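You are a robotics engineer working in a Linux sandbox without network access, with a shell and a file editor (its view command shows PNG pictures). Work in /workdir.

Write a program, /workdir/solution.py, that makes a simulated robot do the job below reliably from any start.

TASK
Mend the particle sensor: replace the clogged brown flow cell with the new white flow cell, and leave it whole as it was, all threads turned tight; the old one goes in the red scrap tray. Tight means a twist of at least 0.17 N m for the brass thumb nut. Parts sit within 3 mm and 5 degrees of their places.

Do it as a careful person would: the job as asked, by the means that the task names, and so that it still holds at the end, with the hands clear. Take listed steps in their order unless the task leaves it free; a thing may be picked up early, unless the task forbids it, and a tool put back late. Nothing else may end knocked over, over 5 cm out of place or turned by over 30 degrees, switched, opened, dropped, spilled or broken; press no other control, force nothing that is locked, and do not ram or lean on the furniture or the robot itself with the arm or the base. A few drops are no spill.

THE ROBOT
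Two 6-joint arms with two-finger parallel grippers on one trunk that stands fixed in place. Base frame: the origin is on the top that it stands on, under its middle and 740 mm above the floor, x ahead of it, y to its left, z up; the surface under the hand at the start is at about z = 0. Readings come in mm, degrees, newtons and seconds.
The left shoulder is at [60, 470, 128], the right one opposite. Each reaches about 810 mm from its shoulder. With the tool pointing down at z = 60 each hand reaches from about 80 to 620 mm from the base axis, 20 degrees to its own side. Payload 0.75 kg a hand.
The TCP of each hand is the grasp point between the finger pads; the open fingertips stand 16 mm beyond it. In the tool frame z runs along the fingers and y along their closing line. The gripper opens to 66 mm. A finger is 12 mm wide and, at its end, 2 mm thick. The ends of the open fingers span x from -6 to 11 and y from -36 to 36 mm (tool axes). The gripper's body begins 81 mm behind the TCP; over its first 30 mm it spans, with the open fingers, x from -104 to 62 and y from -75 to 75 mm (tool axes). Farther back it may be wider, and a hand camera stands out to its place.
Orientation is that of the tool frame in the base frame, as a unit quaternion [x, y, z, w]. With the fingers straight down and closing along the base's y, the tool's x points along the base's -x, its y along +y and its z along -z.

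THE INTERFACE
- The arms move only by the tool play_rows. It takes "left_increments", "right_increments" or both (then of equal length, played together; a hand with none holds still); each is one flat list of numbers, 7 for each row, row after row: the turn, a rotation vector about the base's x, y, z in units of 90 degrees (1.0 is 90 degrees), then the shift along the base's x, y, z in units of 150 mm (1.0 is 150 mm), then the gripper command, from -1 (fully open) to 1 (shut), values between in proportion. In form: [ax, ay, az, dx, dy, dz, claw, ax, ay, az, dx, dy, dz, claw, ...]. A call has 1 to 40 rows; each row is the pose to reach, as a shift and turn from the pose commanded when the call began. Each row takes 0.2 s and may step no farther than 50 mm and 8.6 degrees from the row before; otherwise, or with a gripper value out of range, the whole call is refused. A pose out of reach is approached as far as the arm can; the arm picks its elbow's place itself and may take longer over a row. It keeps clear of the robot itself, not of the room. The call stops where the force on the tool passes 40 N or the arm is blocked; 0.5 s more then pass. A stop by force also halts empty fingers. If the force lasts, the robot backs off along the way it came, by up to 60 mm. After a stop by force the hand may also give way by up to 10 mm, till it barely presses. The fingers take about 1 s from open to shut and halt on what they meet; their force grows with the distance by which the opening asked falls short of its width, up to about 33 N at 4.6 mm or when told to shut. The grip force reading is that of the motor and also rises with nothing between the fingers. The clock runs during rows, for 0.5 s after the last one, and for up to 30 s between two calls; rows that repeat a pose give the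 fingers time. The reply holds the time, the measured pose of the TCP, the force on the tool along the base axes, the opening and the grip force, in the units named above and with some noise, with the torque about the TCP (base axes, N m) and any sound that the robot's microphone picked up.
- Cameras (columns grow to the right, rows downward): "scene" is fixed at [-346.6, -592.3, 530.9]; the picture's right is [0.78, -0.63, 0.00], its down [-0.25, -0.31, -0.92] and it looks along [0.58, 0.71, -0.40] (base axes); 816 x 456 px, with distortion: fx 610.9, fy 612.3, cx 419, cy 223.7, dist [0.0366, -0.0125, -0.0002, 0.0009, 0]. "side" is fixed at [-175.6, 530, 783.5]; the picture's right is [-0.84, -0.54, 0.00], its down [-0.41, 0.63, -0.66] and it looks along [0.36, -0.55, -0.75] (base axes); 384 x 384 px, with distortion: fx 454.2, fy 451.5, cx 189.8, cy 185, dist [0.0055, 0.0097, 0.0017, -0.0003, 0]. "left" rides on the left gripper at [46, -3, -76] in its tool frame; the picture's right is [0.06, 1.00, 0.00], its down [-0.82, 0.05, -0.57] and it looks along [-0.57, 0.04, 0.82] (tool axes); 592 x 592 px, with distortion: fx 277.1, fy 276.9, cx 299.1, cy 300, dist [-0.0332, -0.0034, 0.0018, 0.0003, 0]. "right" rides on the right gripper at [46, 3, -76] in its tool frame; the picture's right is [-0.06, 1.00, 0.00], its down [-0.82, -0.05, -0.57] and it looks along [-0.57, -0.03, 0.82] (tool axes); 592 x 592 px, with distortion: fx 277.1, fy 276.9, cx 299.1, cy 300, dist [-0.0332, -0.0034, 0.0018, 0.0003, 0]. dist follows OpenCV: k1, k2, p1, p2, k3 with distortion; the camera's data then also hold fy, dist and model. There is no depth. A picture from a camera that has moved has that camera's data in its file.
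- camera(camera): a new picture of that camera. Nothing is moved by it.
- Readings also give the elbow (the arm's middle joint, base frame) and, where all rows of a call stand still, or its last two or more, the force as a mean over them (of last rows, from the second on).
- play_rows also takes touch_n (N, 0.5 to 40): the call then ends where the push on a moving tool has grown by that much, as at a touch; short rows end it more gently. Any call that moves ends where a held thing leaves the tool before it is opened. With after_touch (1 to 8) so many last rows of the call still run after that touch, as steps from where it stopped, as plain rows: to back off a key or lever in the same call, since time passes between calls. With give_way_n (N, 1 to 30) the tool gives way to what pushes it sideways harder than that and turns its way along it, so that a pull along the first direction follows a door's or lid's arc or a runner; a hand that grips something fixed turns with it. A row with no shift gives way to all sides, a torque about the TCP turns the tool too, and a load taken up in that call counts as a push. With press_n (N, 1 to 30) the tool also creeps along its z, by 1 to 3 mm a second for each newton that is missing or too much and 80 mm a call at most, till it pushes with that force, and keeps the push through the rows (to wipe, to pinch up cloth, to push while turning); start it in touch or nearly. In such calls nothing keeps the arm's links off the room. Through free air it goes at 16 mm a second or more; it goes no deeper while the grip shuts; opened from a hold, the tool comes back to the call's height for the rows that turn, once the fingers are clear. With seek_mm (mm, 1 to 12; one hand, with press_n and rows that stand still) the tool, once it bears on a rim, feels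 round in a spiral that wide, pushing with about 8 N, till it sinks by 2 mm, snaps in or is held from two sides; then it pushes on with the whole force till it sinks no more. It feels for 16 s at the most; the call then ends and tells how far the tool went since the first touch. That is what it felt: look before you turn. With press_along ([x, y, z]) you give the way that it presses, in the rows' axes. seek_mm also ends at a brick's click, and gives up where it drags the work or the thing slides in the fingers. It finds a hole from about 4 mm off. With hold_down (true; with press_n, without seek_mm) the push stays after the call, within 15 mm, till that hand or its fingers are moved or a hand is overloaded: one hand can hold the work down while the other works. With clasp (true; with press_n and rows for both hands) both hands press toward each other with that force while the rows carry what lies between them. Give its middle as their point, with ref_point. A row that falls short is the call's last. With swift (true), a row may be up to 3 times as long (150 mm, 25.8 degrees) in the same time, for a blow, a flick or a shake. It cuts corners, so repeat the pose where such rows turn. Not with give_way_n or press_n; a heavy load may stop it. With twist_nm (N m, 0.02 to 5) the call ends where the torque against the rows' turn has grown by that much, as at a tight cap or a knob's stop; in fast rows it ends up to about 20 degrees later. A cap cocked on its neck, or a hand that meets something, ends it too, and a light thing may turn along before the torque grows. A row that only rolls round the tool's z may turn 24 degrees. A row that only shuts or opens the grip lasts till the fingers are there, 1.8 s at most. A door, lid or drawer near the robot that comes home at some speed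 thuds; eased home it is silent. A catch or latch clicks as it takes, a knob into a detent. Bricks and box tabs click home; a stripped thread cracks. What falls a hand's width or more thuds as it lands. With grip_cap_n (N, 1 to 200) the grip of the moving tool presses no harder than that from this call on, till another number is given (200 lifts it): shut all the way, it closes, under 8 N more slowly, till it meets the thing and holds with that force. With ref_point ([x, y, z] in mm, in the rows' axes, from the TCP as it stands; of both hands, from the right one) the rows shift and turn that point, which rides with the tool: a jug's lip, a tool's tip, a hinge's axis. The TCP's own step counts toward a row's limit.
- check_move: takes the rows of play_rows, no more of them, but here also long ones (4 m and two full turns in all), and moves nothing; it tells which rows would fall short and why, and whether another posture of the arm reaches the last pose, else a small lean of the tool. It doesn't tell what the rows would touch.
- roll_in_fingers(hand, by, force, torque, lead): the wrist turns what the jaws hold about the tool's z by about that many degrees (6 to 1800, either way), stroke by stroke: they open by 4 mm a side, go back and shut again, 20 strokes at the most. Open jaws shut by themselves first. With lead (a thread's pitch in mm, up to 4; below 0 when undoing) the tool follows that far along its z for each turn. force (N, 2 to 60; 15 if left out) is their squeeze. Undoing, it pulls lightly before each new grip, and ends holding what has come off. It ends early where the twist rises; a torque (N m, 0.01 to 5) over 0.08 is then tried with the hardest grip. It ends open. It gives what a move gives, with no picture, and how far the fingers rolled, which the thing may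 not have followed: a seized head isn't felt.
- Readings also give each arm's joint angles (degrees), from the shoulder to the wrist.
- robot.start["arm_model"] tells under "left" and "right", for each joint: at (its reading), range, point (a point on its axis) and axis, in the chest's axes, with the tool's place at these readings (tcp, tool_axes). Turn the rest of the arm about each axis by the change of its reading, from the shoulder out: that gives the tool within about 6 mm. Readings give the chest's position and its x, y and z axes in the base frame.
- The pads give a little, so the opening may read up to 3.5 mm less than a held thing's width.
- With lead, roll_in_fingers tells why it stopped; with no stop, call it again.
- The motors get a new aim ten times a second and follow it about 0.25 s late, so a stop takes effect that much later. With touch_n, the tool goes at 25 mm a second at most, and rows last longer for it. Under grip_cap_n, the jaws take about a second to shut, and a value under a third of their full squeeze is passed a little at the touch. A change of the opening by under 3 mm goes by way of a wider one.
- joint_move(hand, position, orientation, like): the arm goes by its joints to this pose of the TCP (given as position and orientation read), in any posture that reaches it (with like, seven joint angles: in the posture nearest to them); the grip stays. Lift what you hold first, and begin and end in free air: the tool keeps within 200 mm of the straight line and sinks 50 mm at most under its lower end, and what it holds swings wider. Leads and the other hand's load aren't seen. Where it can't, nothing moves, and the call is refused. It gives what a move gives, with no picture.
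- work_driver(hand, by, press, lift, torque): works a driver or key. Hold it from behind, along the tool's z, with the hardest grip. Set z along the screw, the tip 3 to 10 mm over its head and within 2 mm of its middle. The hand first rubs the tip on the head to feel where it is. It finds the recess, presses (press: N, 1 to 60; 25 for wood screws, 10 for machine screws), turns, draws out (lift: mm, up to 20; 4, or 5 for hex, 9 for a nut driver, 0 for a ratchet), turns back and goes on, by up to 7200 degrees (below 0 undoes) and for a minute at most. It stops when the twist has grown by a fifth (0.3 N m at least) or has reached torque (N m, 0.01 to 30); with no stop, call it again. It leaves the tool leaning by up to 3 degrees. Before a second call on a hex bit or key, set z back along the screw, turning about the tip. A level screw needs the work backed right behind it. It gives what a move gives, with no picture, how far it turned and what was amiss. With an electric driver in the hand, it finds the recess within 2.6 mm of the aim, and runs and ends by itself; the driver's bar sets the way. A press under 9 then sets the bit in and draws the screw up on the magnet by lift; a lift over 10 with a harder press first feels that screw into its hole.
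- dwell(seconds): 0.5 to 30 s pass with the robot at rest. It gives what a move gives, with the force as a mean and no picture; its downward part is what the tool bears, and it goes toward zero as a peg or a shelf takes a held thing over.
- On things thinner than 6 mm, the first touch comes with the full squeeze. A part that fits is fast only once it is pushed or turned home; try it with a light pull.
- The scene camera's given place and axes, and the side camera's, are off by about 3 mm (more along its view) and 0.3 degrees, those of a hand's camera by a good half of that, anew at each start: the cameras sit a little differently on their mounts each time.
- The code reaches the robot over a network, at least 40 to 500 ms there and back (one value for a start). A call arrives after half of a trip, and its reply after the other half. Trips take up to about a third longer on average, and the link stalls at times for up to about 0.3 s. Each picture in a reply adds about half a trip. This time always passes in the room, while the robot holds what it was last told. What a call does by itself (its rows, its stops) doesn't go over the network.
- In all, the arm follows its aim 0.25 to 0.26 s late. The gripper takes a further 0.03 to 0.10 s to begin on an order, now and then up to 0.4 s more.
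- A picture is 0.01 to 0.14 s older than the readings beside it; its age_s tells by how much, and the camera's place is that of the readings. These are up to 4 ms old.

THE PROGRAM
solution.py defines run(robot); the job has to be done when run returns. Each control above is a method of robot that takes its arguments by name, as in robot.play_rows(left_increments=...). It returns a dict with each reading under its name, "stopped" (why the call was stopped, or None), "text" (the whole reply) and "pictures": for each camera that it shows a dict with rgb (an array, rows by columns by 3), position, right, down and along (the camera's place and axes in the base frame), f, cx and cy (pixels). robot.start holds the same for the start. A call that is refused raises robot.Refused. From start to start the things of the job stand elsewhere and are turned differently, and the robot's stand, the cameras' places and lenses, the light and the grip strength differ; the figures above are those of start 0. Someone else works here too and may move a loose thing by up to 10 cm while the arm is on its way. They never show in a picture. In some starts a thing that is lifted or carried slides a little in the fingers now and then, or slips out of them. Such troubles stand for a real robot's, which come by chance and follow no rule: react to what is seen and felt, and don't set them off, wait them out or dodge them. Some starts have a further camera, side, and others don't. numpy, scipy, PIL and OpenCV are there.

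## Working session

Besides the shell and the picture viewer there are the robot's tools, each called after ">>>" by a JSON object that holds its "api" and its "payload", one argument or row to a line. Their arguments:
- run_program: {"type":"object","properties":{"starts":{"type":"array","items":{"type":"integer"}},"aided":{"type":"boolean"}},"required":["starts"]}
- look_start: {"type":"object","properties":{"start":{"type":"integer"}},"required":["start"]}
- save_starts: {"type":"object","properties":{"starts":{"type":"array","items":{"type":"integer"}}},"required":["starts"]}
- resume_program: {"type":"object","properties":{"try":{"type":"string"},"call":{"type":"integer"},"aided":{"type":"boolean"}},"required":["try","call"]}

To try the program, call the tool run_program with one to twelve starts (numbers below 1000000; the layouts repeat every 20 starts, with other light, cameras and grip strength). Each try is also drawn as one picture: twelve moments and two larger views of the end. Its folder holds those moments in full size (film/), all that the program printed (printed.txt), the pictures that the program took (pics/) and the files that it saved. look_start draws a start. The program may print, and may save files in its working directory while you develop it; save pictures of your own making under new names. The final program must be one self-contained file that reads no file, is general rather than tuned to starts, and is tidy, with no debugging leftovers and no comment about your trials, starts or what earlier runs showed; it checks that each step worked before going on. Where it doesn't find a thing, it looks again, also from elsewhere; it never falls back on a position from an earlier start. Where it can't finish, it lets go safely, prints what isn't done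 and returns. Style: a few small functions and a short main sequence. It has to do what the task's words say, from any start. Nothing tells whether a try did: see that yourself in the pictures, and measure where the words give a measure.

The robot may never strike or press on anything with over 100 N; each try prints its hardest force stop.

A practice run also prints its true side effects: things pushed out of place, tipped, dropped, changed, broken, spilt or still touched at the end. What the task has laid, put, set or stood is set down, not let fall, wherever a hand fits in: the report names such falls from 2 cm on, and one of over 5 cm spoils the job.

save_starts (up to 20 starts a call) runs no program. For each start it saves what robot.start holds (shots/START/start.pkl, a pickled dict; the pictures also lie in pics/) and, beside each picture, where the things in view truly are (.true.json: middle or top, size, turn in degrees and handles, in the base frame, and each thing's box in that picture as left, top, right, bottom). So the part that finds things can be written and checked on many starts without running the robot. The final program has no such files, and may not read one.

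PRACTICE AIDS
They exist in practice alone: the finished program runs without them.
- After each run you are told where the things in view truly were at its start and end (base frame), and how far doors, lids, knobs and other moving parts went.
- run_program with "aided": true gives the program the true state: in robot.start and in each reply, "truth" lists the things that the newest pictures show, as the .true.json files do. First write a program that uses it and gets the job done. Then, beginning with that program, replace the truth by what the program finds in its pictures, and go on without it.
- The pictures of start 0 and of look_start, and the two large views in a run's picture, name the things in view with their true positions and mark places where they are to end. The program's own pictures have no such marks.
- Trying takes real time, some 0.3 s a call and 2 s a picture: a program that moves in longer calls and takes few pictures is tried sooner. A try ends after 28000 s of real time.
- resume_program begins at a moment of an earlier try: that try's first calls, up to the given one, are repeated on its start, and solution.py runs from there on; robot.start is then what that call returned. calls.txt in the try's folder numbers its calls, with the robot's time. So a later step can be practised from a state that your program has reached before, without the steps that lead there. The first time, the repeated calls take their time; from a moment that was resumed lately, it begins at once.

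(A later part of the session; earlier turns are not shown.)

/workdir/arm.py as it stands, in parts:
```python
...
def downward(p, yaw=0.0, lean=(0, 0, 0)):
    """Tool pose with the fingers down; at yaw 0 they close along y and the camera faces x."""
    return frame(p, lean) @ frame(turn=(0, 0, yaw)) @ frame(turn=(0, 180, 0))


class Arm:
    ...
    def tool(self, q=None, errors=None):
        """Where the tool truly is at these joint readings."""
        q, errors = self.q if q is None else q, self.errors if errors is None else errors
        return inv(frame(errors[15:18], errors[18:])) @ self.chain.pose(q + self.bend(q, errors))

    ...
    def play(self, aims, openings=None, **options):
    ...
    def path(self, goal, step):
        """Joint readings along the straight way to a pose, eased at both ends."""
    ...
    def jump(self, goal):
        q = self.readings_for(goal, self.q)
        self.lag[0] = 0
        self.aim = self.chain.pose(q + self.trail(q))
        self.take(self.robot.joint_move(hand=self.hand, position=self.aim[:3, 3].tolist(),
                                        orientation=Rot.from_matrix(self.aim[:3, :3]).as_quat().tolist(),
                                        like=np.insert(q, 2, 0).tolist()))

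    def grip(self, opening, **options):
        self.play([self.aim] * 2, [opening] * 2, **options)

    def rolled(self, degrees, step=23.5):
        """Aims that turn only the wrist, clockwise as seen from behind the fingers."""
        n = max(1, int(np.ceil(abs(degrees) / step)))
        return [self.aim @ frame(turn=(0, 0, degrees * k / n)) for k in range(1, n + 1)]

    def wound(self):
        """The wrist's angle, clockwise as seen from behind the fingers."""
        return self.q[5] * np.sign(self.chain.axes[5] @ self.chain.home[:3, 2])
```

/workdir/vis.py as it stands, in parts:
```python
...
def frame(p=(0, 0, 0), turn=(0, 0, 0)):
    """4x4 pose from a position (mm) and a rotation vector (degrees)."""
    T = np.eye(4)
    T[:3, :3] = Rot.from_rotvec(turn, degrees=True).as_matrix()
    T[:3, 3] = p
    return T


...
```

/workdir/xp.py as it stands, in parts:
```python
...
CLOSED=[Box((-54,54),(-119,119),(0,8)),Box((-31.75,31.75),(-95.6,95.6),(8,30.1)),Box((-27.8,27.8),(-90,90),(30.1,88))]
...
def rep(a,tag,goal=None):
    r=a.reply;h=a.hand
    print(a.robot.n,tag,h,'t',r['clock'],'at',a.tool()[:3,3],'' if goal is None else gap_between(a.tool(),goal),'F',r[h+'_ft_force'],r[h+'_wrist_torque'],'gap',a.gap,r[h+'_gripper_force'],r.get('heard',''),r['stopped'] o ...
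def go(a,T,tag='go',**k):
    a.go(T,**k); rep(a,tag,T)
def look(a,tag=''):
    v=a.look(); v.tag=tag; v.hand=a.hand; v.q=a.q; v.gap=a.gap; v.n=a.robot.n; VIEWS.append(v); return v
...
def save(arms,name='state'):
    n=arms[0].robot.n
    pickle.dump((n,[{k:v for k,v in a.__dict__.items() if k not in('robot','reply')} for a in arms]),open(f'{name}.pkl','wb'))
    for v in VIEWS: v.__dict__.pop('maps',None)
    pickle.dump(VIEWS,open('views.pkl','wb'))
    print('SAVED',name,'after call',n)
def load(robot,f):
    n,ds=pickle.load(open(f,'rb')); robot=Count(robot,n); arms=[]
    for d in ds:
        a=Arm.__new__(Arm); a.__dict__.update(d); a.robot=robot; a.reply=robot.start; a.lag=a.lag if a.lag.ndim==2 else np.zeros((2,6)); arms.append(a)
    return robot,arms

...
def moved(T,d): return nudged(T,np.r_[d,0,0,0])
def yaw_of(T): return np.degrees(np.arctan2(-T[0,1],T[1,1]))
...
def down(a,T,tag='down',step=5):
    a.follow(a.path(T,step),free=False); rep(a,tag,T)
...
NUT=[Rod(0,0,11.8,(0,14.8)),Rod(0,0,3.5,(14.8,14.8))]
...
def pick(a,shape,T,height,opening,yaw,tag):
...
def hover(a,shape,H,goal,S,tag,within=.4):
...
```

```bash
cd /workdir; cat arm.py xp.py
```

```text
from kin import *
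from scipy.optimize import least_squares

OPEN = 66.0
FINGER = np.array([(6.6, 0, 18.6), (6.6, 2, 18.9), (19.6, 19.75, -36), (30, 19.75, -50.8), (30, 80, -50.8),
                   (-23.5, 80, -66.7), (-23.5, 9, -66.7), (-31, 8, -51), (-3.5, 0, 18.5)])


def downward(p, yaw=0.0, lean=(0, 0, 0)):
    """Tool pose with the fingers down; at yaw 0 they close along y and the camera faces x."""
    return frame(p, lean) @ frame(turn=(0, 0, yaw)) @ frame(turn=(0, 180, 0))


class Arm:
    """One arm, steered by true poses in the sensor's frame."""

    DOUBT = np.r_[[2.5] * 6, 0.1, 0.3, 0.1, [1.7] * 3, [0.25] * 3, 60, 60, 0.5, 0.05, 0.05, 1.0]

    def __init__(self, robot, hand):
        start = robot.start
        self.robot, self.hand = robot, hand
        self.chain = Chain(start["arm_model"][hand], np.array(start["chest position"]))
        self.mount = inv(self.chain.home) @ View(start["pictures"][hand]).T
        self.usual = np.zeros(21)
        self.errors = self.usual.copy()
        self.sightings, self.lag, self.opening = [], np.zeros((2, 6)), OPEN
        self.take(start)
        self.aim = self.chain.pose(self.q)

    def take(self, reply):
        self.reply = reply
        self.q = read_angles(self.chain, reply, self.hand)
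        self.gap = reply[self.hand + "_finger_gap"]
        return reply

    def bend(self, q, errors):
        d = errors[:6].copy()
        d[[1, 2, 4]] += errors[6:9] * self.chain.load(q)[[1, 2, 4]]
        return d

    def tool(self, q=None, errors=None):
        """Where the tool truly is at these joint readings."""
        q, errors = self.q if q is None else q, self.errors if errors is None else errors
        return inv(frame(errors[15:18], errors[18:])) @ self.chain.pose(q + self.bend(q, errors))

    def eye(self, errors=None):
        """The camera's pose in the tool's frame."""
        return nudged(self.mount, (self.errors if errors is None else errors)[9:15])

    def readings_for(self, T, q):
        true = self.chain.angles(frame(self.errors[15:18], self.errors[18:]) @ T, q + self.bend(q, self.errors))
        return None if true is None else true - self.bend(true - self.errors[:6], self.errors)

    def calibrate(self):
        def misses(errors):
            out = [(errors - self.usual) / self.DOUBT]
            for q, camera, weight in self.sightings:
                out.append(weight @ gap_between(camera @ inv(self.eye(errors)), self.tool(q, errors)))
            return np.concatenate(out)
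        self.errors = least_squares(misses, self.errors, loss="soft_l1", f_scale=2, x_scale=self.DOUBT,
                                    max_nfev=12).x

    def sighted(self, view, T, cov):
        """Learn from a picture in which the sensor seemed to lie at T."""
        view.T = inv(T) @ view.T
        lever = np.eye(6)
        lever[:3, 3:] = -np.radians(np.cross(np.eye(3), (view.T @ inv(self.eye()))[:3, 3]))
        cov = lever @ cov @ lever.T + np.diag([0.3] * 3 + [0.07] * 3) ** 2
        self.sightings.append((self.q, view.T, np.linalg.inv(np.linalg.cholesky(cov))))
        self.calibrate()

    def look(self):
        view = View(self.robot.camera(camera=self.hand)["pictures"][self.hand])
        self.q = self.chain.angles(view.T @ inv(self.mount), self.q)
        view.tool = self.tool()
        view.T = view.tool @ self.eye()
        for side in (-1, 1):
            corners = (FINGER + [0, self.gap / 2, 0]) * [1, side, 1]
            outline = np.vstack([np.linspace(a, b, 8) for a, b in zip(corners, np.roll(corners, -1, 0))])
            uv = np.rint(view.project(apply(view.tool, outline))).astype(np.int32)
            cv2.fillPoly(view.free, [uv], 0)
            cv2.polylines(view.free, [uv], True, 0, 9)
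        return view

    def trail(self, q, way=0):
        """How far each joint's command has to lead it to move it that way (-1, 1) or to leave it at rest (0)."""
        load = abs(self.chain.load(q)[1])
        middle = np.array([0, -0.17 * load, -0.5, 0, 0, 0]) + self.lag[0]
        return middle + way * (np.array([0.2, 0.14 * load, 0.33, 0.13, 0.17, 0.17]) + self.lag[1])

    def play(self, aims, openings=None, **options):
        openings = [self.opening] * len(aims) if openings is None else openings
        for first in range(0, len(aims), 40):
            rows = []
            for T, opening in zip(aims[first:first + 40], openings[first:]):
                d = gap_between(T, self.aim)
                rows += [*d[3:] / 90, *d[:3] / 150, np.clip(1 - 2 * opening / OPEN, -1, 1)]
            self.take(self.robot.play_rows(**{self.hand + "_increments": [float(r) for r in rows]}, **options))
            self.aim, self.opening = T, opening
            if self.reply["stopped"]:
                self.aim = self.chain.pose(self.q + self.trail(self.q))
                return False
        return True

    def path(self, goal, step):
        """Joint readings along the straight way to a pose, eased at both ends."""
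        here = self.tool()
        d = gap_between(goal, here)
        n = int(np.ceil(1.57 * max(np.linalg.norm(d[:3]) / step, np.linalg.norm(d[3:]) / min(7, step), 0.1)))
        out = [self.q]
        for t in (1 - np.cos(np.linspace(0, np.pi, n + 1)[1:])) / 2:
            out.append(self.readings_for(nudged(here, t * d), out[-1]))
            if out[-1] is None:
                return None
        return out[1:]

    def follow(self, path, free=True, least=0.03, **options):
        at, way, aims = self.q, np.zeros(6), []
        for q in path:
            moves = np.abs(q - at) > least
            way, at = np.where(moves, np.sign(q - at), way), np.where(moves, q, at)
            aims.append(self.chain.pose(at + self.trail(q, way)))
        aims += aims[-1:] * 3 + [self.chain.pose(at + self.trail(at))] * free
        done = self.play(aims, **options)
        if done and free:
            short = np.clip(at - self.q, -0.4, 0.4) * np.abs(way)
            self.lag += [0.45 * short, 0.35 * short * way]
            self.lag[1] = np.clip(self.lag[1], -0.1, 0.3)
        return done

    def go(self, goal, step=30.0, within=None, **options):
        path = self.path(goal, step)
        self.follow(path, **options)
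        for _ in range(6 if within else 0):
            if np.abs(gap_between(goal, self.tool()) * [1, 1, 0.4, 1, 1, 1.5]).max() < within:
                break
            self.follow(path[-1:], least=np.array([0.04, 0.15, 0.06, 0.08, 0.08, 0.12]))

    def jump(self, goal):
        q = self.readings_for(goal, self.q)
        self.lag[0] = 0
        self.aim = self.chain.pose(q + self.trail(q))
        self.take(self.robot.joint_move(hand=self.hand, position=self.aim[:3, 3].tolist(),
                                        orientation=Rot.from_matrix(self.aim[:3, :3]).as_quat().tolist(),
                                        like=np.insert(q, 2, 0).tolist()))

    def grip(self, opening, **options):
        self.play([self.aim] * 2, [opening] * 2, **options)

    def rolled(self, degrees, step=23.5):
        """Aims that turn only the wrist, clockwise as seen from behind the fingers."""
        n = max(1, int(np.ceil(abs(degrees) / step)))
        return [self.aim @ frame(turn=(0, 0, degrees * k / n)) for k in range(1, n + 1)]

    def wound(self):
        """The wrist's angle, clockwise as seen from behind the fingers."""
        return self.q[5] * np.sign(self.chain.axes[5] @ self.chain.home[:3, 2])
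"""development helpers"""
from arm import *
import pickle, os, time
np.set_printoptions(precision=2,suppress=True,linewidth=200)
BASE=[Box((-54,54),(-119,119),(0,8)),Box((-31.75,31.75),(-95.6,95.6),(8,30.1))]
CLOSED=[Box((-54,54),(-119,119),(0,8)),Box((-31.75,31.75),(-95.6,95.6),(8,30.1)),Box((-27.8,27.8),(-90,90),(30.1,88))]
NUTS=[Rod(0,s*74.1,11.6,(88,102.7),0.1) for s in (-1,1)]+[Rod(0,s*74.1,3.5,(102.7,102.7),0.5) for s in (-1,1)]
class Count:
    def __init__(s,robot,n=0): s.r=robot; s.n=n; s.start=robot.start; s.Refused=robot.Refused
    def __getattr__(s,k):
        f=getattr(s.r,k)
        def g(**a):
            s.n+=1; return f(**a)
        return g
VIEWS=[]
def rep(a,tag,goal=None):
    r=a.reply;h=a.hand
    print(a.robot.n,tag,h,'t',r['clock'],'at',a.tool()[:3,3],'' if goal is None else gap_between(a.tool(),goal),'F',r[h+'_ft_force'],r[h+'_wrist_torque'],'gap',a.gap,r[h+'_gripper_force'],r.get('heard',''),r['stopped'] or '')
def go(a,T,tag='go',**k):
    a.go(T,**k); rep(a,tag,T)
def look(a,tag=''):
    v=a.look(); v.tag=tag; v.hand=a.hand; v.q=a.q; v.gap=a.gap; v.n=a.robot.n; VIEWS.append(v); return v
def fixed(robot,c='scene'):
    v=View(robot.camera(camera=c)['pictures'][c]); v.tag=c; v.hand=c; v.n=robot.n; VIEWS.append(v); return v
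def sight(a,S,search=False,tag='sight'):
    v=look(a,tag); I=np.eye(4)
    G=search_pose(v,S,[nudged(I,np.array([0,0,dz,0,0,t])) for dz in (-15,-7,0,7,15) for t in (-4,-2,0,2,4)],40) if search else [I]
    T,sh,cov=max((fit_pose(v,S,T,[30,30,30,8,8,8],reaches=(5,3,2,2,2)) for T in G),key=lambda r:r[1])
    print('   sight',a.hand,round(sh,2),gap_between(inv(T)@v.tool,v.tool),np.sqrt(np.diag(cov)))
    if sh>.7: a.sighted(v,T,cov)
    return v
def save(arms,name='state'):
    n=arms[0].robot.n
    pickle.dump((n,[{k:v for k,v in a.__dict__.items() if k not in('robot','reply')} for a in arms]),open(f'{name}.pkl','wb'))
    for v in VIEWS: v.__dict__.pop('maps',None)
    pickle.dump(VIEWS,open('views.pkl','wb'))
    print('SAVED',name,'after call',n)
def load(robot,f):
    n,ds=pickle.load(open(f,'rb')); robot=Count(robot,n); arms=[]
    for d in ds:
        a=Arm.__new__(Arm); a.__dict__.update(d); a.robot=robot; a.reply=robot.start; a.lag=a.lag if a.lag.ndim==2 else np.zeros((2,6)); arms.append(a)
    return robot,arms

def extra(r): return {k:v for k,v in r.items() if not k.startswith(('left','right','text','chest','truth','pictures'))}
def truth(r,name): return [(t['centre'],t['yaw'],t['tilt'],t['foot_top_z']) for t in r.get('truth',[]) if name in t['name'] and 'centre' in t]
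def moved(T,d): return nudged(T,np.r_[d,0,0,0])
def yaw_of(T): return np.degrees(np.arctan2(-T[0,1],T[1,1]))
def undo(a,y):
    for k in range(9):
        a.play(a.rolled(165-a.wound()))
        goal=downward([0,y,107+.92*k],yaw_of(a.tool()))
        if np.abs(gap_between(goal,a.tool())).max()>1.3: go(a,goal,within=1)
        a.grip(0)
        a.play(a.rolled(-330)); rep(a,'rolled')
        if k>=5:
            T=a.tool(); A=a.aim
            a.follow(a.path(moved(T,[0,0,5]),5),free=False); rep(a,'pull')
            if a.tool()[2,3]-T[2,3]>3: return
            a.play([A]*2)
        a.grip(36)
def down(a,T,tag='down',step=5):
    a.follow(a.path(T,step),free=False); rep(a,tag,T)
def unwind(a,yaw): a.play(a.rolled(yaw_of(a.tool())-yaw))

def thing(a,name): return [t for t in a.reply['truth'] if name in t['name'] and 'centre' in t][0]
def tour(a,tag):
    for p,y,l in [([0,0,140],0,(0,0,0)),([-25,0,125],0,(0,0,0)),([-45,0,120],0,(0,-15,0)),([-30,-40,130],45,(0,0,0)),([0,-50,130],90,(0,0,0)),([30,-30,130],135,(0,0,0)),([25,0,125],180,(0,0,0)),([0,0,130],90,(0,0,0)),([-30,30,130],-45,(0,0,0))]:
        go(a,downward(p,y,l)); look(a,tag)

import sys
HOOD=[Box((-27.9,27.9),(-90,90),(0,58))]+[Rod(0,s*74,4,(58,58)) for s in (-1,1)]
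BAR=[Box((-13.85,13.85),(-40.85,40.85),(0,10.3)),Rod(0,0,4.3,(10.3,10.3))]+[Rod(0,s*30,3.07,(10.3,10.3)) for s in (-1,1)]
CELL=[Box((-9.75,9.75),(-11.77,11.77),(0,50.1)),Rod(0,0,3,(50.1,62),.5)]
NUT=[Rod(0,0,11.8,(0,14.8)),Rod(0,0,3.5,(14.8,14.8))]
OPENED=[Box((-54.1,54.1),(-119.2,119.2),(0,8)),Box((-31.65,31.65),(-95.6,95.6),(8,30))]+[Box((-13.64,13.64),sorted((s*19.4,s*41.55)),(54.1,54.2)) for s in(-1,1)]+[Rod(0,s*30,2.45,(54.2,80),.3) for s in(-1,1)]+[Rod(0,s*73.9,2.8,(34,96),.2) for s in(-1,1)]
def locate(a,shape,T,spread=(10,10,2,.5,.5,5),pixels=20,tag='locate',others=()):
    v=look(a,tag)
    G=search_pose(v,shape,[T],pixels,others) if pixels else [T]
    U,sh,cov=fit_pose(v,shape,G[0],spread,others,reaches=(4,3,2,2),prior=T)
    print('   locate',tag,round(sh,2),gap_between(U,np.eye(4)),np.sqrt(np.diag(cov))); v.items=[(shape,U)]
    return U,v
def pick(a,shape,T,height,opening,yaw,tag):
    G=frame([0,0,height])@downward([0,0,0],yaw)
    go(a,moved(T@G,[0,0,90])); a.grip(opening); go(a,moved(T@G,[0,0,45]))
    T,v=locate(a,shape,T,tag=tag,pixels=30)
    go(a,moved(T@G,[0,0,22]),within=1); T,v=locate(a,shape,T,tag=tag,pixels=0)
    go(a,T@G,within=1,step=10); a.grip(0); rep(a,'shut')
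    T,v=locate(a,shape,T,tag=tag,pixels=0,spread=(2,2,2,1,1,2)); H=inv(v.tool)@T
    print('   in hand',gap_between(H,inv(G)),truth(a.reply,tag))
    go(a,moved(a.tool(),[0,0,130-a.tool()[2,3]+height]))
    return H
def hover(a,shape,H,goal,S,tag,within=.4):
    go(a,goal@inv(H),within=1,step=12)
    U,v=locate(a,shape,a.tool()@H,(1,1,1,1,1,1),0,tag); H2=inv(v.tool)@U; print('   slid',gap_between(H2,H))
    if S:
        T,sh,cov=fit_pose(v,S,np.eye(4),[3,3,3,1,1,1],[(shape,U)],reaches=(4,3,2,2)); v.items.append((S,T))
        print('   sight',round(sh,2),gap_between(inv(T)@v.tool,v.tool),np.sqrt(np.diag(cov)))
        if sh>.7: a.sighted(v,T,cov)
    go(a,goal@inv(H2),within=within,step=12); print('   truth',truth(a.reply,tag))
    return H2
def seek(a,mm=3,n=10,**k):
    T=a.tool(); t=a.reply['clock']
    d=a.chain.pose(a.readings_for(moved(T,[0,0,-10]),a.q))[:3,3]-a.chain.pose(a.q)[:3,3]
    a.play([a.aim]*2,press_n=n,seek_mm=mm,press_along=(d/np.linalg.norm(d)).tolist(),**k)
    a.aim=a.chain.pose(a.q+a.trail(a.q))
    rep(a,'seek'); print('   ',extra(a.reply),round(a.reply['clock']-t,1))
```

```bash
cd /workdir; cat solution.py dev.py; sed -n 100,200p runs/013_start0/log.txt | cut -c1-260
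```

```text
import sys; sys.path.insert(0,'/workdir')
from xp import *
def trials(a,shape,H,seat,entry,S,tag,offsets,**k):
    for i,o in enumerate(offsets):
        goal=moved(seat,[*o,entry+2]); H=hover(a,shape,H,goal,S,tag)
        seek(a,**k); print('RESULT',tag,o,gap_between(a.tool()@H,seat)); look(a,tag); print('   truth',truth(a.reply,tag))
        if i<len(offsets)-1:
            go(a,moved(seat,[0,0,entry+8])@inv(H),step=5); a.jump(moved(seat,[0,0,entry+8])@inv(H))
    return H
def run(robot):
    sys.stdout=open('log.txt','w',1)
    robot,arms=load(robot,'/workdir/runs/011_start0/state.pkl'); L,R=arms
    try:
        R.jump(downward([-20,-150,170],90))
        H=pick(R,CELL,frame([-14,-206,2],(0,0,106)),50,36,-90,'white')
        go(R,moved(frame([0,0,110])@inv(H),[0,0,0]))
        go(R,frame([0,0,110],(0,0,180))@inv(H))
        trials(R,CELL,H,frame([0,0,18],(0,0,180)),16,OPENED,'white',[(1,0),(0,-1),(-1,1),(0,0)])
        R.grip(34); go(R,moved(R.tool(),[0,0,70]),step=12); save(arms,'cell')
        go(R,downward([55,-230,140],90))
        H=pick(R,BAR,frame([56,-230,3]),17.5,40,90,'keeper')
        go(R,frame([0,0,110])@inv(H))
        trials(R,BAR,H,frame([0,0,68]),12,OPENED,'keeper',[(1,0),(0,-1),(-1,1),(0,0)])
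        R.grip(40); go(R,moved(R.tool(),[0,0,60]),step=12); save(arms,'bar')
        go(R,downward([-95,-249,160],90))
        H=pick(R,HOOD,frame([-95,-249,4]),47,66,90,'hood')
        go(R,frame([0,0,115])@inv(H))
        trials(R,HOOD,H,frame([0,0,30]),13,None,'hood',[(1,0),(0,-1),(-1.5,1.5),(0,0)])
        R.grip(66); go(R,moved(R.tool(),[0,0,70]),step=12); sight(R,CLOSED)
    finally:
        save(arms)
import numpy as np, json, cv2, pickle
from PIL import Image
from scipy.spatial.transform import Rotation as Rot
from scipy.optimize import least_squares
np.set_printoptions(precision=2,suppress=True,linewidth=200)
def loadpic(f):
    d=json.load(open(f.replace('.png','.json')))
    d={k:(np.array(v) if isinstance(v,list) else v) for k,v in d.items()}
    d['rgb']=np.array(Image.open(f).convert('RGB'))
    return d
def campose(p):
    R=np.array([p['right'],p['down'],p['along']]).T
    u,s,v=np.linalg.svd(R); return u@v,np.array(p['position'],float)
def proj(p,R,t,X):
    Y=(np.atleast_2d(X)-t)@R
    x=Y[:,0]/Y[:,2];y=Y[:,1]/Y[:,2];r2=x*x+y*y
    k1,k2,p1,p2,k3=p['dist']
    g=1+k1*r2+k2*r2**2+k3*r2**3
    return np.c_[p['f']*(x*g+2*p1*x*y+p2*(r2+2*x*x))+p['cx'],p['fy']*(y*g+p1*(r2+2*y*y)+2*p2*x*y)+p['cy']]
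def rays(p,R,uv):
    K=np.array([[p['f'],0,p['cx']],[0,p['fy'],p['cy']],[0,0,1]])
    n=cv2.undistortPointsIter(np.array(uv,float).reshape(-1,1,2),K,np.array(p['dist'],float),None,None,(3,50,1e-9)).reshape(-1,2)
    return np.c_[n,np.ones(len(n))]@R.T
def onz(p,R,t,uv,z):
    d=rays(p,R,uv); return t+d*((z-t[2])/d[:,2])[:,None]
def pnp(p,X,uv):
    R,t=campose(p)
    f=lambda x:(proj(p,Rot.from_rotvec(x[:3],degrees=True).as_matrix()@R,t+x[3:],X)-uv).ravel()
    s=least_squares(f,np.zeros(6))
    return Rot.from_rotvec(s.x[:3],degrees=True).as_matrix()@R,t+s.x[3:],s.x,s.fun
from vis import *
def overlay(view,items,out=None,crop=None,s=3):
    im=view.rgb.copy(); x0,y0,x1,y1=crop or (0,0,im.shape[1],im.shape[0])
    im=im.copy(); im[view.free==0]=im[view.free==0]//2+np.array([60,0,60],np.uint8)
    im=cv2.resize(im[y0:y1,x0:x1],None,fx=s,fy=s,interpolation=cv2.INTER_CUBIC)
    for k,(shape,T) in enumerate(items):
        E=visible_edges(view,shape,T,[o for j,o in enumerate(items) if j!=k])
        if not len(E): continue
        uv,n=edge_pixels(view,E,T); off,st=find_edges(view,uv,n,2)
        for p,o,t in zip(uv,off,st):
            c=(0,255,0) if t>0 and abs(o)<1 else (255,0,0)
            cv2.circle(im,tuple(np.rint(((p-[x0,y0]+.5)*s-.5)*8).astype(int).tolist()),8,c,-1,cv2.LINE_AA,3)
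    if out: Image.fromarray(im).save(out)
    return im
def grid(ims,cols,out):
    h=max(i.shape[0] for i in ims);w=max(i.shape[1] for i in ims)
    W=np.zeros((h*((len(ims)+cols-1)//cols),w*min(cols,len(ims)),3),np.uint8)
    for k,i in enumerate(ims): W[(k//cols)*h:(k//cols)*h+i.shape[0],(k%cols)*w:(k%cols)*w+i.shape[1]]=i
    Image.fromarray(W).save(out)
def bbox(s):
    if isinstance(s,Box): return s.lo,s.hi
    if isinstance(s,Wire): return s.pairs[0,0],s.pairs[0,1]
    return np.r_[s.c-s.r,s.z[0]],np.r_[s.c+s.r,s.z[1]]
def bundle(views,Ts,make,d,free,reaches=(4,3,2,2),intr=False,spread=(30,30,30,8,8,8),others=None,verbose=True):
    """views with object poses Ts; make(dict)->shape"""
    d=dict(d);Ts=[T.copy() for T in Ts];T0=[T.copy() for T in Ts]
    firm=np.diag(1/np.array(spread,float)**2)
    for reach in reaches:
        S=make(d);obs=[]
        for iv,(v,T) in enumerate(zip(views,Ts)):
            Es=[];idx=[]
            for k,s in enumerate(S):
                E=visible_edges(v,[s],T,[([o for o in S if o is not s],T)]+(others[iv] if others else []),pixels=3) if len(s.edges(apply(inv(T),v.T[:3,3]),2)) else np.zeros((0,7))
                Es.append(E);idx+=[k]*len(E)
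            E=np.vstack(Es);idx=np.array(idx)
            B=np.array([bbox(s) for s in S]);sz=B[idx,1]-B[idx,0]
            fr=(E[:,:3]-B[idx,0])/np.where(np.abs(sz)>1e-9,sz,1)
            uv,n=edge_pixels(v,E,T);off,st=find_edges(v,uv,n,reach)
            obs.append((idx,fr,uv+off[:,None]*n,n,E[:,6]*np.minimum(st/25,1)))
        def res(i,T,B):
            idx,fr,g,n,w=obs[i]
            return ((g-views[i].project(apply(T,B[idx,0]+fr*(B[idx,1]-B[idx,0]))))*n).sum(1)
        for it in range(4):
            B=np.array([bbox(s) for s in make(d)]);Bs=[np.array([bbox(s) for s in make({**d,k:d[k]+.01})]) for k in free]
            m=len(free)+(5 if intr else 0);H=np.eye(m)*1e-2;b=np.zeros(m);keep=[];allr=[]
            for i,T in enumerate(Ts):
                r=res(i,T,B);w=obs[i][4]/(1+(r/(0.3*reach))**2)**2;allr.append(r)
                Jp=np.stack([(r-res(i,nudged(T,.01*e),B))/.01 for e in np.eye(6)],1)
                Jd=[(r-res(i,T,Bk))/.01 for Bk in Bs]
                if intr:
                    v=views[i]
                    for a,e in [('f',[.1,.1]),('c',[.1,0]),('c',[0,.1]),('dist',[1e-4,0,0,0,0]),('dist',[0,1e-4,0,0,0])]:
                        o=getattr(v,a);setattr(v,a,o+e);Jd.append((r-res(i,T,B))/.1);setattr(v,a,o)
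                Jd=np.stack(Jd,1)
                Ai=np.linalg.inv(Jp.T@(Jp*w[:,None])+firm);C=Jp.T@(Jd*w[:,None]);bp=Jp.T@(w*r)+firm@gap_between(T0[i],T)
                H+=Jd.T@(Jd*w[:,None])-C.T@Ai@C;b+=Jd.T@(w*r)-C.T@Ai@bp;keep.append((Ai,C,bp))
            x=np.linalg.solve(H,b)
            for k,dx in zip(free,x): d[k]+=dx
            if intr:
                for v in views: v.f=v.f+x[-5];v.c=v.c+x[-4:-2];v.dist=v.dist+np.r_[x[-2:]*1e-3,0,0,0]
            Ts=[nudged(T,Ai@(bp-C@x)) for T,(Ai,C,bp) in zip(Ts,keep)]
        r=np.concatenate(allr);ww=np.concatenate([o[4] for o in obs])
        if verbose: print('reach',reach,'med',np.median(np.abs(r[ww>.3])).round(3),{k:round(float(d[k]),2) for k in free},(views[0].f,views[0].c,views[0].dist*1e3) if intr else '')
    if verbose: print('sd',np.sqrt(np.diag(np.linalg.inv(H)))*.3)
    return d,Ts
RESULT keeper (-1, 1) [-0.39  0.79 -0.21  1.7  -0.52  0.09]
   truth [([195.0, 0.0, 73.0], -90.0, 0, [68.0, 78.0])]
477 go right t 960.8 at [ -0.65  -0.09 105.02] [-0.62  0.06 -1.96 -0.5   0.14  0.19] F [-0.6, -1.3, -1.4] [0.02, 0.06, 0.01] gap 27.2 32.7  
479 go right t 963.5 at [-0.39  0.41 99.46] [-0.36  0.56 -1.52  0.06 -0.02 -0.04] F [1.0, 4.5, -1.3] [0.16, 0.02, -0.04] gap 27.2 33.3  
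   locate keeper 0.94 [-0.24 -0.58 80.44 -1.52  0.17 -0.37] [0.07 0.04 0.09 0.13 0.48 0.05]
   slid [ 0.22 -0.02 -0.08 -0.04  1.58  0.35]
   sight 0.95 [ 0.25 -0.12 -0.13  0.13  0.15 -0.  ] [0.05 0.16 0.13 0.11 0.11 0.06]
485 go right t 973.7 at [-0.1  -0.7  99.95] [-0.03 -0.25 -0.94 -0.18 -0.01 -0.19] F [0.2, -0.6, -1.5] [0.11, 0.0, -0.02] gap 27.2 32.9  
   truth [([195.0, -1.0, 86.0], -90.0, 0, [81.0, 92.0])]
486 seek right t 992.2 at [-0.76 -0.26 86.63]  F [3.6, 11.7, 8.9] [-0.16, 0.12, 0.12] gap 27.2 32.9  
    {'stopped': None, 'clock': 992.2, 'the right tool went since the first touch': [-0.8, -1.0, -0.1], 'stops so far': '2, the hardest at 50 N'} 18.5
RESULT keeper (0, 0) [-0.55  0.67 -0.24  1.45 -0.42  0.02]
   truth [([195.0, 0.0, 73.0], -90.0, 1, [67.0, 79.0])]
489 go right t 997.0 at [ -3.64 -13.89 129.37] [ -2.25  -8.38 -12.68  -1.88   0.54   0.24] F [-1.0, 0.6, -1.1] [0.12, 0.01, -0.03] gap 40.2 0.1  
SAVED bar after call 489
490 go right t 1001.6 at [ -95.78 -257.28  148.39] [ -0.78  -8.28 -11.61  -2.06   0.4   -0.05] F [1.4, -0.9, -1.8] [0.15, 0.05, -0.03] gap 40.2 0.0  
491 go right t 1003.3 at [ -96.25 -255.96  132.04] [-1.25 -6.96 -8.96 -1.62  0.29  0.15] F [1.0, 3.3, 0.5] [-0.02, -0.03, 0.03] gap 40.2 0.1  
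493 go right t 1006.7 at [ -94.96 -253.78   88.62] [ 0.04 -4.78 -7.38 -1.36  0.31 -0.07] F [-0.3, 1.8, 1.4] [-0.16, -0.01, 0.01] gap 66.2 0.0  
   locate hood 0.99 [ -95.16 -249.48   -1.75    0.15   -0.     -0.23] [0.29 0.09 0.09 0.1  0.32 0.04]
499 go right t 1016.2 at [ -94.36 -249.7    67.34] [ 0.8  -0.09  0.09  0.02 -0.06 -0.14] F [-0.5, -0.1, -1.0] [0.12, 0.04, 0.0] gap 66.2 0.0  
   locate hood 1.0 [ -95.07 -249.06   -1.71    0.34    0.01   -0.27] [0.23 0.23 0.07 0.09 0.27 0.03]
503 go right t 1022.4 at [ -94.39 -249.78   44.38] [ 0.67 -0.43 -0.9  -0.28 -0.07 -0.2 ] F [0.1, -0.4, 0.6] [0.07, 0.04, -0.04] gap 66.2 0.1  
504 shut right t 1023.7 at [ -94.59 -249.68   44.4 ]  F [-0.5, -2.0, -0.4] [0.03, -0.08, 0.02] gap 55.6 32.7  
   locate hood 1.0 [ -94.39 -248.79   -1.39    0.45    0.09   -0.14] [0.17 0.21 0.04 0.05 0.21 0.02]
   in hand [-1.38  0.03 -1.43  0.01 -0.31 -0.22] [([101.0, -250.0, 29.0], -90.0, 0, [0.0, 58.0])]
506 go right t 1027.1 at [ -96.01 -258.34  176.13] [-1.72 -8.07 -0.87 -0.11  0.18  0.15] F [-1.2, -2.1, -2.8] [0.06, -0.03, 0.0] gap 55.6 32.9  
507 go right t 1031.7 at [ -2.41  -7.62 163.81] [-2.44 -6.49  3.23 -0.48  0.21 -0.1 ] F [0.3, 5.2, -1.3] [-0.09, 0.01, 0.03] gap 55.6 33.1  
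509 go right t 1037.0 at [ 0.39 -1.49 91.23] [-0.64 -0.37  0.65  0.09 -0.13  0.11] F [0.6, 6.5, -1.7] [-0.11, -0.01, 0.0] gap 55.6 32.5  
   locate hood 1.0 [ 0.93  0.13 45.38  1.52 -0.13  0.09] [0.16 0.19 0.04 0.05 0.2  0.02]
   slid [-1.25 -0.07 -0.05  0.09 -1.42  0.06]
515 go right t 1046.0 at [ 1.1  -1.48 89.82] [ 0.06 -0.24 -0.75 -0.02  0.01 -0.12] F [2.1, 6.6, -1.9] [-0.08, 0.0, 0.0] gap 55.6 32.3  
   truth [([196.0, -2.0, 73.0], -90.0, 0, [44.0, 102.0])]
516 seek right t 1064.9 at [-0.7  -0.63 75.46]  F [10.9, 4.5, 10.7] [-0.26, 0.66, 0.49] gap 55.6 32.6  
    {'stopped': None, 'clock': 1064.9, 'the right tool went since the first touch': [-1.5, -0.9, -0.2], 'stops so far': '2, the hardest at 50 N'} 18.9
RESULT hood (1, 0) [ 0.85  2.83  0.02  2.79 -1.98 -0.28]
   truth [([194.0, -1.0, 59.0], -90.0, 1, [30.0, 89.0])]
518 go right t 1068.2 at [-1.2 -0.5 79.4] [ -1.24   0.74 -17.18  -0.79  -0.27  -0.74] F [14.8, 20.2, -7.6] [-0.08, 0.21, 0.38] gap 55.6 33.3  
521 go right t 1072.6 at [ 0.34 -2.53 89.84] [ 0.31 -0.29 -0.74 -0.13  0.02  0.04] F [-1.0, -0.6, -1.3] [-0.09, -0.04, 0.0] gap 55.3 32.5  
   locate hood 1.0 [-0.35 -2.91 44.71 -2.04  1.02  0.44] [0.17 0.2  0.05 0.05 0.21 0.02]
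   slid [ 0.91  0.51 -0.46 -0.89  1.92 -0.33]
529 go right t 1085.0 at [ 0.13 -2.26 90.91] [ 0.3   0.6   0.85  0.24 -0.11 -0.05] F [0.6, 3.3, -1.5] [0.03, 0.04, 0.03] gap 55.3 32.6  
   truth [([195.0, -2.0, 75.0], -90.0, 0, [45.0, 104.0])]
530 seek right t 1103.9 at [ 0.43 -0.01 74.56]  F [-3.9, 4.6, 11.2] [-0.34, 0.56, 0.38] gap 55.3 33.0  
    {'stopped': None, 'clock': 1103.9, 'the right tool went since the first touch': [0.8, 1.0, -0.7], 'stops so far': '2, the hardest at 50 N'} 18.9
RESULT hood (0, -1) [ 0.4   2.99 -0.43  1.45  0.25  0.25]
   truth [([196.0, 0.0, 59.0], -90.0, 0, [30.0, 88.0])]
532 go right t 1107.2 at [-0.81 -3.11 86.07] [-0.63 -1.25 -9.98 -0.27  0.25 -1.  ] F [-4.4, 4.4, -2.2] [0.1, 0.02, 0.25] gap 55.3 32.7  
534 go right t 1110.0 at [-0.96 -1.19 89.09] [ 0.71 -0.83 -0.97 -0.13 -0.01 -0.02] F [-0.6, -0.5, -1.8] [0.08, -0.04, 0.02] gap 55.3 32.4  
   locate hood 0.43 [-0.73  1.34 43.13 -0.82  0.44  1.87] [0.47 0.72 0.22 0.44 0.56 0.24]
   slid [-1.63 -0.04  0.56 -0.3   0.71 -1.9 ]
538 go right t 1115.8 at [-2.21 -2.38 90.01] [-0.11  0.18 -0.55 -0.09 -0.   -0.01] F [-0.4, -0.6, -2.9] [0.09, -0.01, 0.0] gap 55.3 33.2  
   truth [([193.0, -2.0, 74.0], -92.0, 4, [39.0, 110.0])]
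539 seek right t 1134.1 at [-8.23 -2.33 82.55]  F [7.5, 12.7, 7.7] [-0.3, -0.03, -0.07] gap 55.3 32.9  
    {'stopped': None, 'clock': 1134.1, 'the right tool went since the first touch': [-6.3, -1.5, -0.6], 'stops so far': '2, the hardest at 50 N'} 18.3
RESULT hood (-1.5, 1.5) [-6.64  2.92  7.14  1.57 -0.92 -3.12]
   truth [([187.0, -2.0, 67.0], -96.0, 3, [34.0, 101.0])]
541 go right t 1137.3 at [-7.98 -3.63 89.1 ] [-7.38  0.43 -7.45 -0.35  0.53 -2.06] F [5.6, 16.4, -1.5] [-0.09, 0.04, -0.41] gap 55.3 33.2  
549 go right t 1150.3 at [-2.64 -3.61 91.04] [-2.04  0.45  0.49  0.01  0.07  0.3 ] F [-1.2, 0.3, -2.5] [0.02, -0.04, 0.11] gap 55.3 32.6  
   locate hood 0.41 [-1.62  0.4  45.06 -0.6   0.41  1.14] [0.55 0.56 0.25 0.33 0.68 0.19]
   slid [-0.93 -0.09  0.1  -0.21  0.57 -0.83]
557 go right t 1162.8 at [-3.63 -4.39 90.58] [-2.65  1.05  0.    0.03  0.14  0.47] F [-3.5, 1.3, -3.2] [0.01, 0.03, 0.18] gap 55.3 33.0  
   truth [([192.0, -4.0, 75.0], -93.0, 8, [34.0, 116.0])]
558 seek right t 1180.3 at [ 0.62 -1.59 73.66]  F [0.5, 4.9, 5.2] [-0.43, -0.08, -0.02] gap 55.3 33.8  stopped in row 2 (right hand): it sank and bears again, or is held from two sides; the commanded pose is now the measured one
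    {'stopped': 'stopped in row 2 (right hand): it sank and bears again, or is held from two sides; the commanded pose is now the measured one', 'clock': 1180.3, 'the right tool went since the first touch': [3.0, 1.6, -9.2], 'stops so far': '2, the hardest at 
RESULT hood (0, 0) [ 0.08  4.41 -1.86  0.69  1.66  1.93]
   truth [([195.0, 0.0, 59.0], -90.0, 0, [30.0, 88.0])]
561 go right t 1185.5 at [ -0.13  -2.84 141.82] [-0.61 -0.89 -1.92  0.02  0.02 -0.18] F [-0.4, -0.1, -0.2] [0.12, -0.09, 0.01] gap 65.8 0.0  
   sight right 0.99 [-0.28  1.48 -0.11 -0.31 -0.24  0.16] [0.06 0.28 0.17 0.17 0.05 0.05]
SAVED state after call 562
```

View /workdir/start0/pics/000_scene.png

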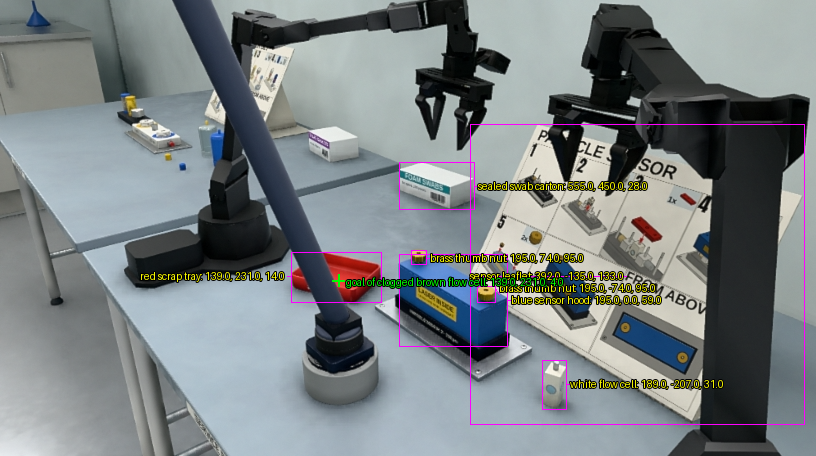

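```bash
cd /workdir; ls runs runs/013_start0 runs/013_start0/pics | head -120; tail -3 runs/013_start0/calls.txt | cut -c1-200; python3 -c "
import json
for t in json.load(open('shots/0/pics/000_scene.true.json')) if isinstance(json.load(open('shots/0/pics/000_scene.true.json')),list) else json.load(open('shots/0/pics/000_scene.true.json'))['things']: print(t)
"
```

```text
runs:
002_start0
003_start0
004_start0
005_start0
006_start0
007_start0
008_start0
009_start0
010_start0
011_start0
012_start0
012_start1
012_start2
012_start3
013_start0

runs/013_start0:
bar.pkl
calls.txt
cell.pkl
film
film.png
log.txt
pics
printed.txt
solution.py
state.pkl
views.pkl

runs/013_start0/pics:
421_scene.json
421_scene.png
426_right.json
426_right.png
428_right.json
428_right.png
431_right.json
431_right.png
438_right.json
438_right.png
447_right.json
447_right.png
451_right.json
451_right.png
458_right.json
458_right.png
462_right.json
462_right.png
468_right.json
468_right.png
472_right.json
472_right.png
479_right.json
479_right.png
486_right.json
486_right.png
490_right.json
490_right.png
499_right.json
499_right.png
506_right.json
506_right.png
511_right.json
511_right.png
515_right.json
515_right.png
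523_right.json
523_right.png
527_right.json
527_right.png
537_right.json
537_right.png
541_right.json
541_right.png
548_right.json
548_right.png
555_right.json
555_right.png
562_right.json
562_right.png
567_right.json
567_right.png
572_right.json
572_right.png
580_right.json
580_right.png
585_right.json
585_right.png
594_right.json
594_right.png
598_right.json
598_right.png
604_right.json
604_right.png
614_right.json
614_right.png
623_right.json
623_right.png
626_right.json
626_right.png
560 1181.9 s play_rows
561 1185.5 s play_rows
562 1185.7 s camera
{'name': 'white flow cell', 'centre': [189.0, -207.0, 31.0], 'size': [24.0, 20.0, 62.0], 'yaw': 20.0, 'tilt': 0, 'foot_top_z': [0.0, 62.0], 'box': [542, 360, 566, 409]}
{'name': 'blue sensor hood', 'centre': [195.0, 0.0, 59.0], 'size': [180.0, 56.0, 58.0], 'yaw': -90.0, 'tilt': 0, 'foot_top_z': [30.0, 88.0], 'box': [399, 254, 507, 346]}
{'name': 'brass thumb nut', 'centre': [195.0, 74.0, 95.0], 'size': [25.0, 25.0, 15.0], 'yaw': -90.0, 'tilt': 0, 'foot_top_z': [88.0, 103.0], 'box': [411, 250, 426, 264]}
{'name': 'brass thumb nut', 'centre': [195.0, -74.0, 95.0], 'size': [25.0, 25.0, 15.0], 'yaw': -90.0, 'tilt': 0, 'foot_top_z': [88.0, 103.0], 'box': [477, 286, 495, 302]}
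{'name': 'scrap', 'top': [139.0, 231.0, 4.0], 'size': [124.0, 94.0], 'yaw': -64.0}
{'name': 'sensor leaflet', 'centre': [392.0, -135.0, 133.0], 'size': [420.0, 193.0, 265.0], 'yaw': -92.0, 'tilt': 0, 'foot_top_z': [0.0, 265.0], 'box': [470, 124, 804, 424]}
{'name': 'red scrap tray', 'centre': [139.0, 231.0, 14.0], 'size': [130.0, 100.0, 28.0], 'yaw': -64.0, 'tilt': 0, 'foot_top_z': [0.0, 28.0], 'box': [291, 252, 381, 302]}
{'name': 'sealed swab carton', 'centre': [555.0, 450.0, 28.0], 'size': [170.0, 80.0, 55.0], 'yaw': -85.0, 'tilt': 0, 'foot_top_z': [0.0, 55.0], 'box': [399, 162, 474, 209]}
```

```bash
cd /workdir; cat > solution.py <<'EOF'
import sys; sys.path.insert(0,'/workdir')
from xp import *
def nuts(r): return [(t['centre'],t['yaw'],t['tilt']) for t in r.get('truth',[]) if 'nut' in t['name']]
def run(robot):
    sys.stdout=open('log.txt','w',1)
    robot,arms=load(robot,'/workdir/runs/013_start0/state.pkl'); L,R=arms
    try:
        for a,p,y,off in ((R,(-89,-110),-74,(0,0)),(L,(40,171),74,(1.0,0))):
            a.jump(downward([*p,150],0))
            H=pick(a,NUT,frame([*p,1]),20,45,0,'nut')
            go(a,frame([0,y,115])@inv(H))
            H=hover(a,NUT,H,frame([off[0],y+off[1],100]),CLOSED,'nut')
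            for z in (97,95,93,91,89):
                down(a,frame([off[0],y+off[1],z])@inv(H)); print('   ',nuts(a.reply))
            look(a,'on stud')
            for k in range(9):
                a.play(a.rolled(165-a.wound()),twist_nm=0.25); rep(a,'rolled'); print('   ',nuts(a.reply),a.wound())
                if a.reply['stopped']:
                    a.play([a.aim]*4); rep(a,'still'); print(a.reply['text'][:900])
                    if k>3: break
                a.grip(36)
                a.play(a.rolled(-165-a.wound()))
                go(a,downward([0,y,max(107,112-.92*k)],yaw_of(a.tool())),within=1)
                look(a,'regrip')
                a.grip(0)
            a.grip(40); go(a,moved(a.tool(),[0,0,50])); a.jump(downward([0,y*2.5,190],0))
            save(arms,'nut'+a.hand)
    finally:
        save(arms)
EOF
```

```text
(no output)
```

>>> {"api": "resume_program", "payload": {
  "try": "013_start0",
  "call": 562,
  "aided": true
}}

```text
start 0: the program crashed; ended at 1440 s after 137 calls; force stops 1, the hardest at 40 N; side effects: none; picture: runs/014_start0/film.png
truly, at the start (base frame, mm): white flow cell middle [189.0, -207.0, 31.0], turned 20.0 degrees; blue sensor hood middle [195.0, 0.0, 59.0], turned -90.0 degrees; brass thumb nut middle [195.0, 74.0, 95.0], turned -90.0 degrees; brass thumb nut middle [195.0, -74.0, 95.0], turned -90.0 degrees; scrap top [139.0, 231.0, 4.0], turned -64.0 degrees; sensor leaflet middle [392.0, -135.0, 133.0], turned -92.0 degrees; red scrap tray middle [139.0, 231.0, 14.0], turned -64.0 degrees; sealed swab carton middle [555.0, 450.0, 28.0], turned -85.0 degrees
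truly, at the end (base frame, mm): white flow cell middle [195.0, 0.0, 49.0], turned 90.0 degrees; red keeper bar middle [195.0, 0.0, 73.0], turned -90.0 degrees; blue sensor hood middle [196.0, -1.0, 59.0], turned -90.0 degrees; brass thumb nut middle [195.0, 74.0, 95.0], turned -75.0 degrees; brass thumb nut middle [195.0, -74.0, 95.0], turned 147.0 degrees; clogged brown flow cell middle [99.0, 59.0, 31.0], turned -90.0 degrees; scrap top [139.0, 231.0, 4.0], turned -64.0 degrees; sensor leaflet middle [392.0, -135.0, 133.0], turned -92.0 degrees; red scrap tray middle [139.0, 231.0, 14.0], turned -64.0 degrees
Traceback (most recent call last):
  File "solution.py", line 26, in run
    a.grip(40); go(a,moved(a.tool(),[0,0,50])); a.jump(downward([0,y*2.5,190],0))
                                                ~~~~~~^^^^^^^^^^^^^^^^^^^^^^^^^^^
  File "/workdir/arm.py", line 142, in jump
    self.aim = self.chain.pose(q + self.trail(q))
                                   ~~~~~~~~~~^^^
  File "/workdir/arm.py", line 87, in trail
    load = abs(self.chain.load(q)[1])
               ~~~~~~~~~~~~~~~^^^
  File "/workdir/kin.py", line 45, in load
    T, J, points = self.solve(q)
                   ~~~~~~~~~~^^^
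  File "/workdir/kin.py", line 19, in solve
    turns = Rot.from_rotvec(self.axes * (q - self.at)[:, None], degrees=True).as_matrix()
                                         ~~^~~~~~~~~
TypeError: unsupported operand type(s) for -: 'NoneType' and 'float'
```

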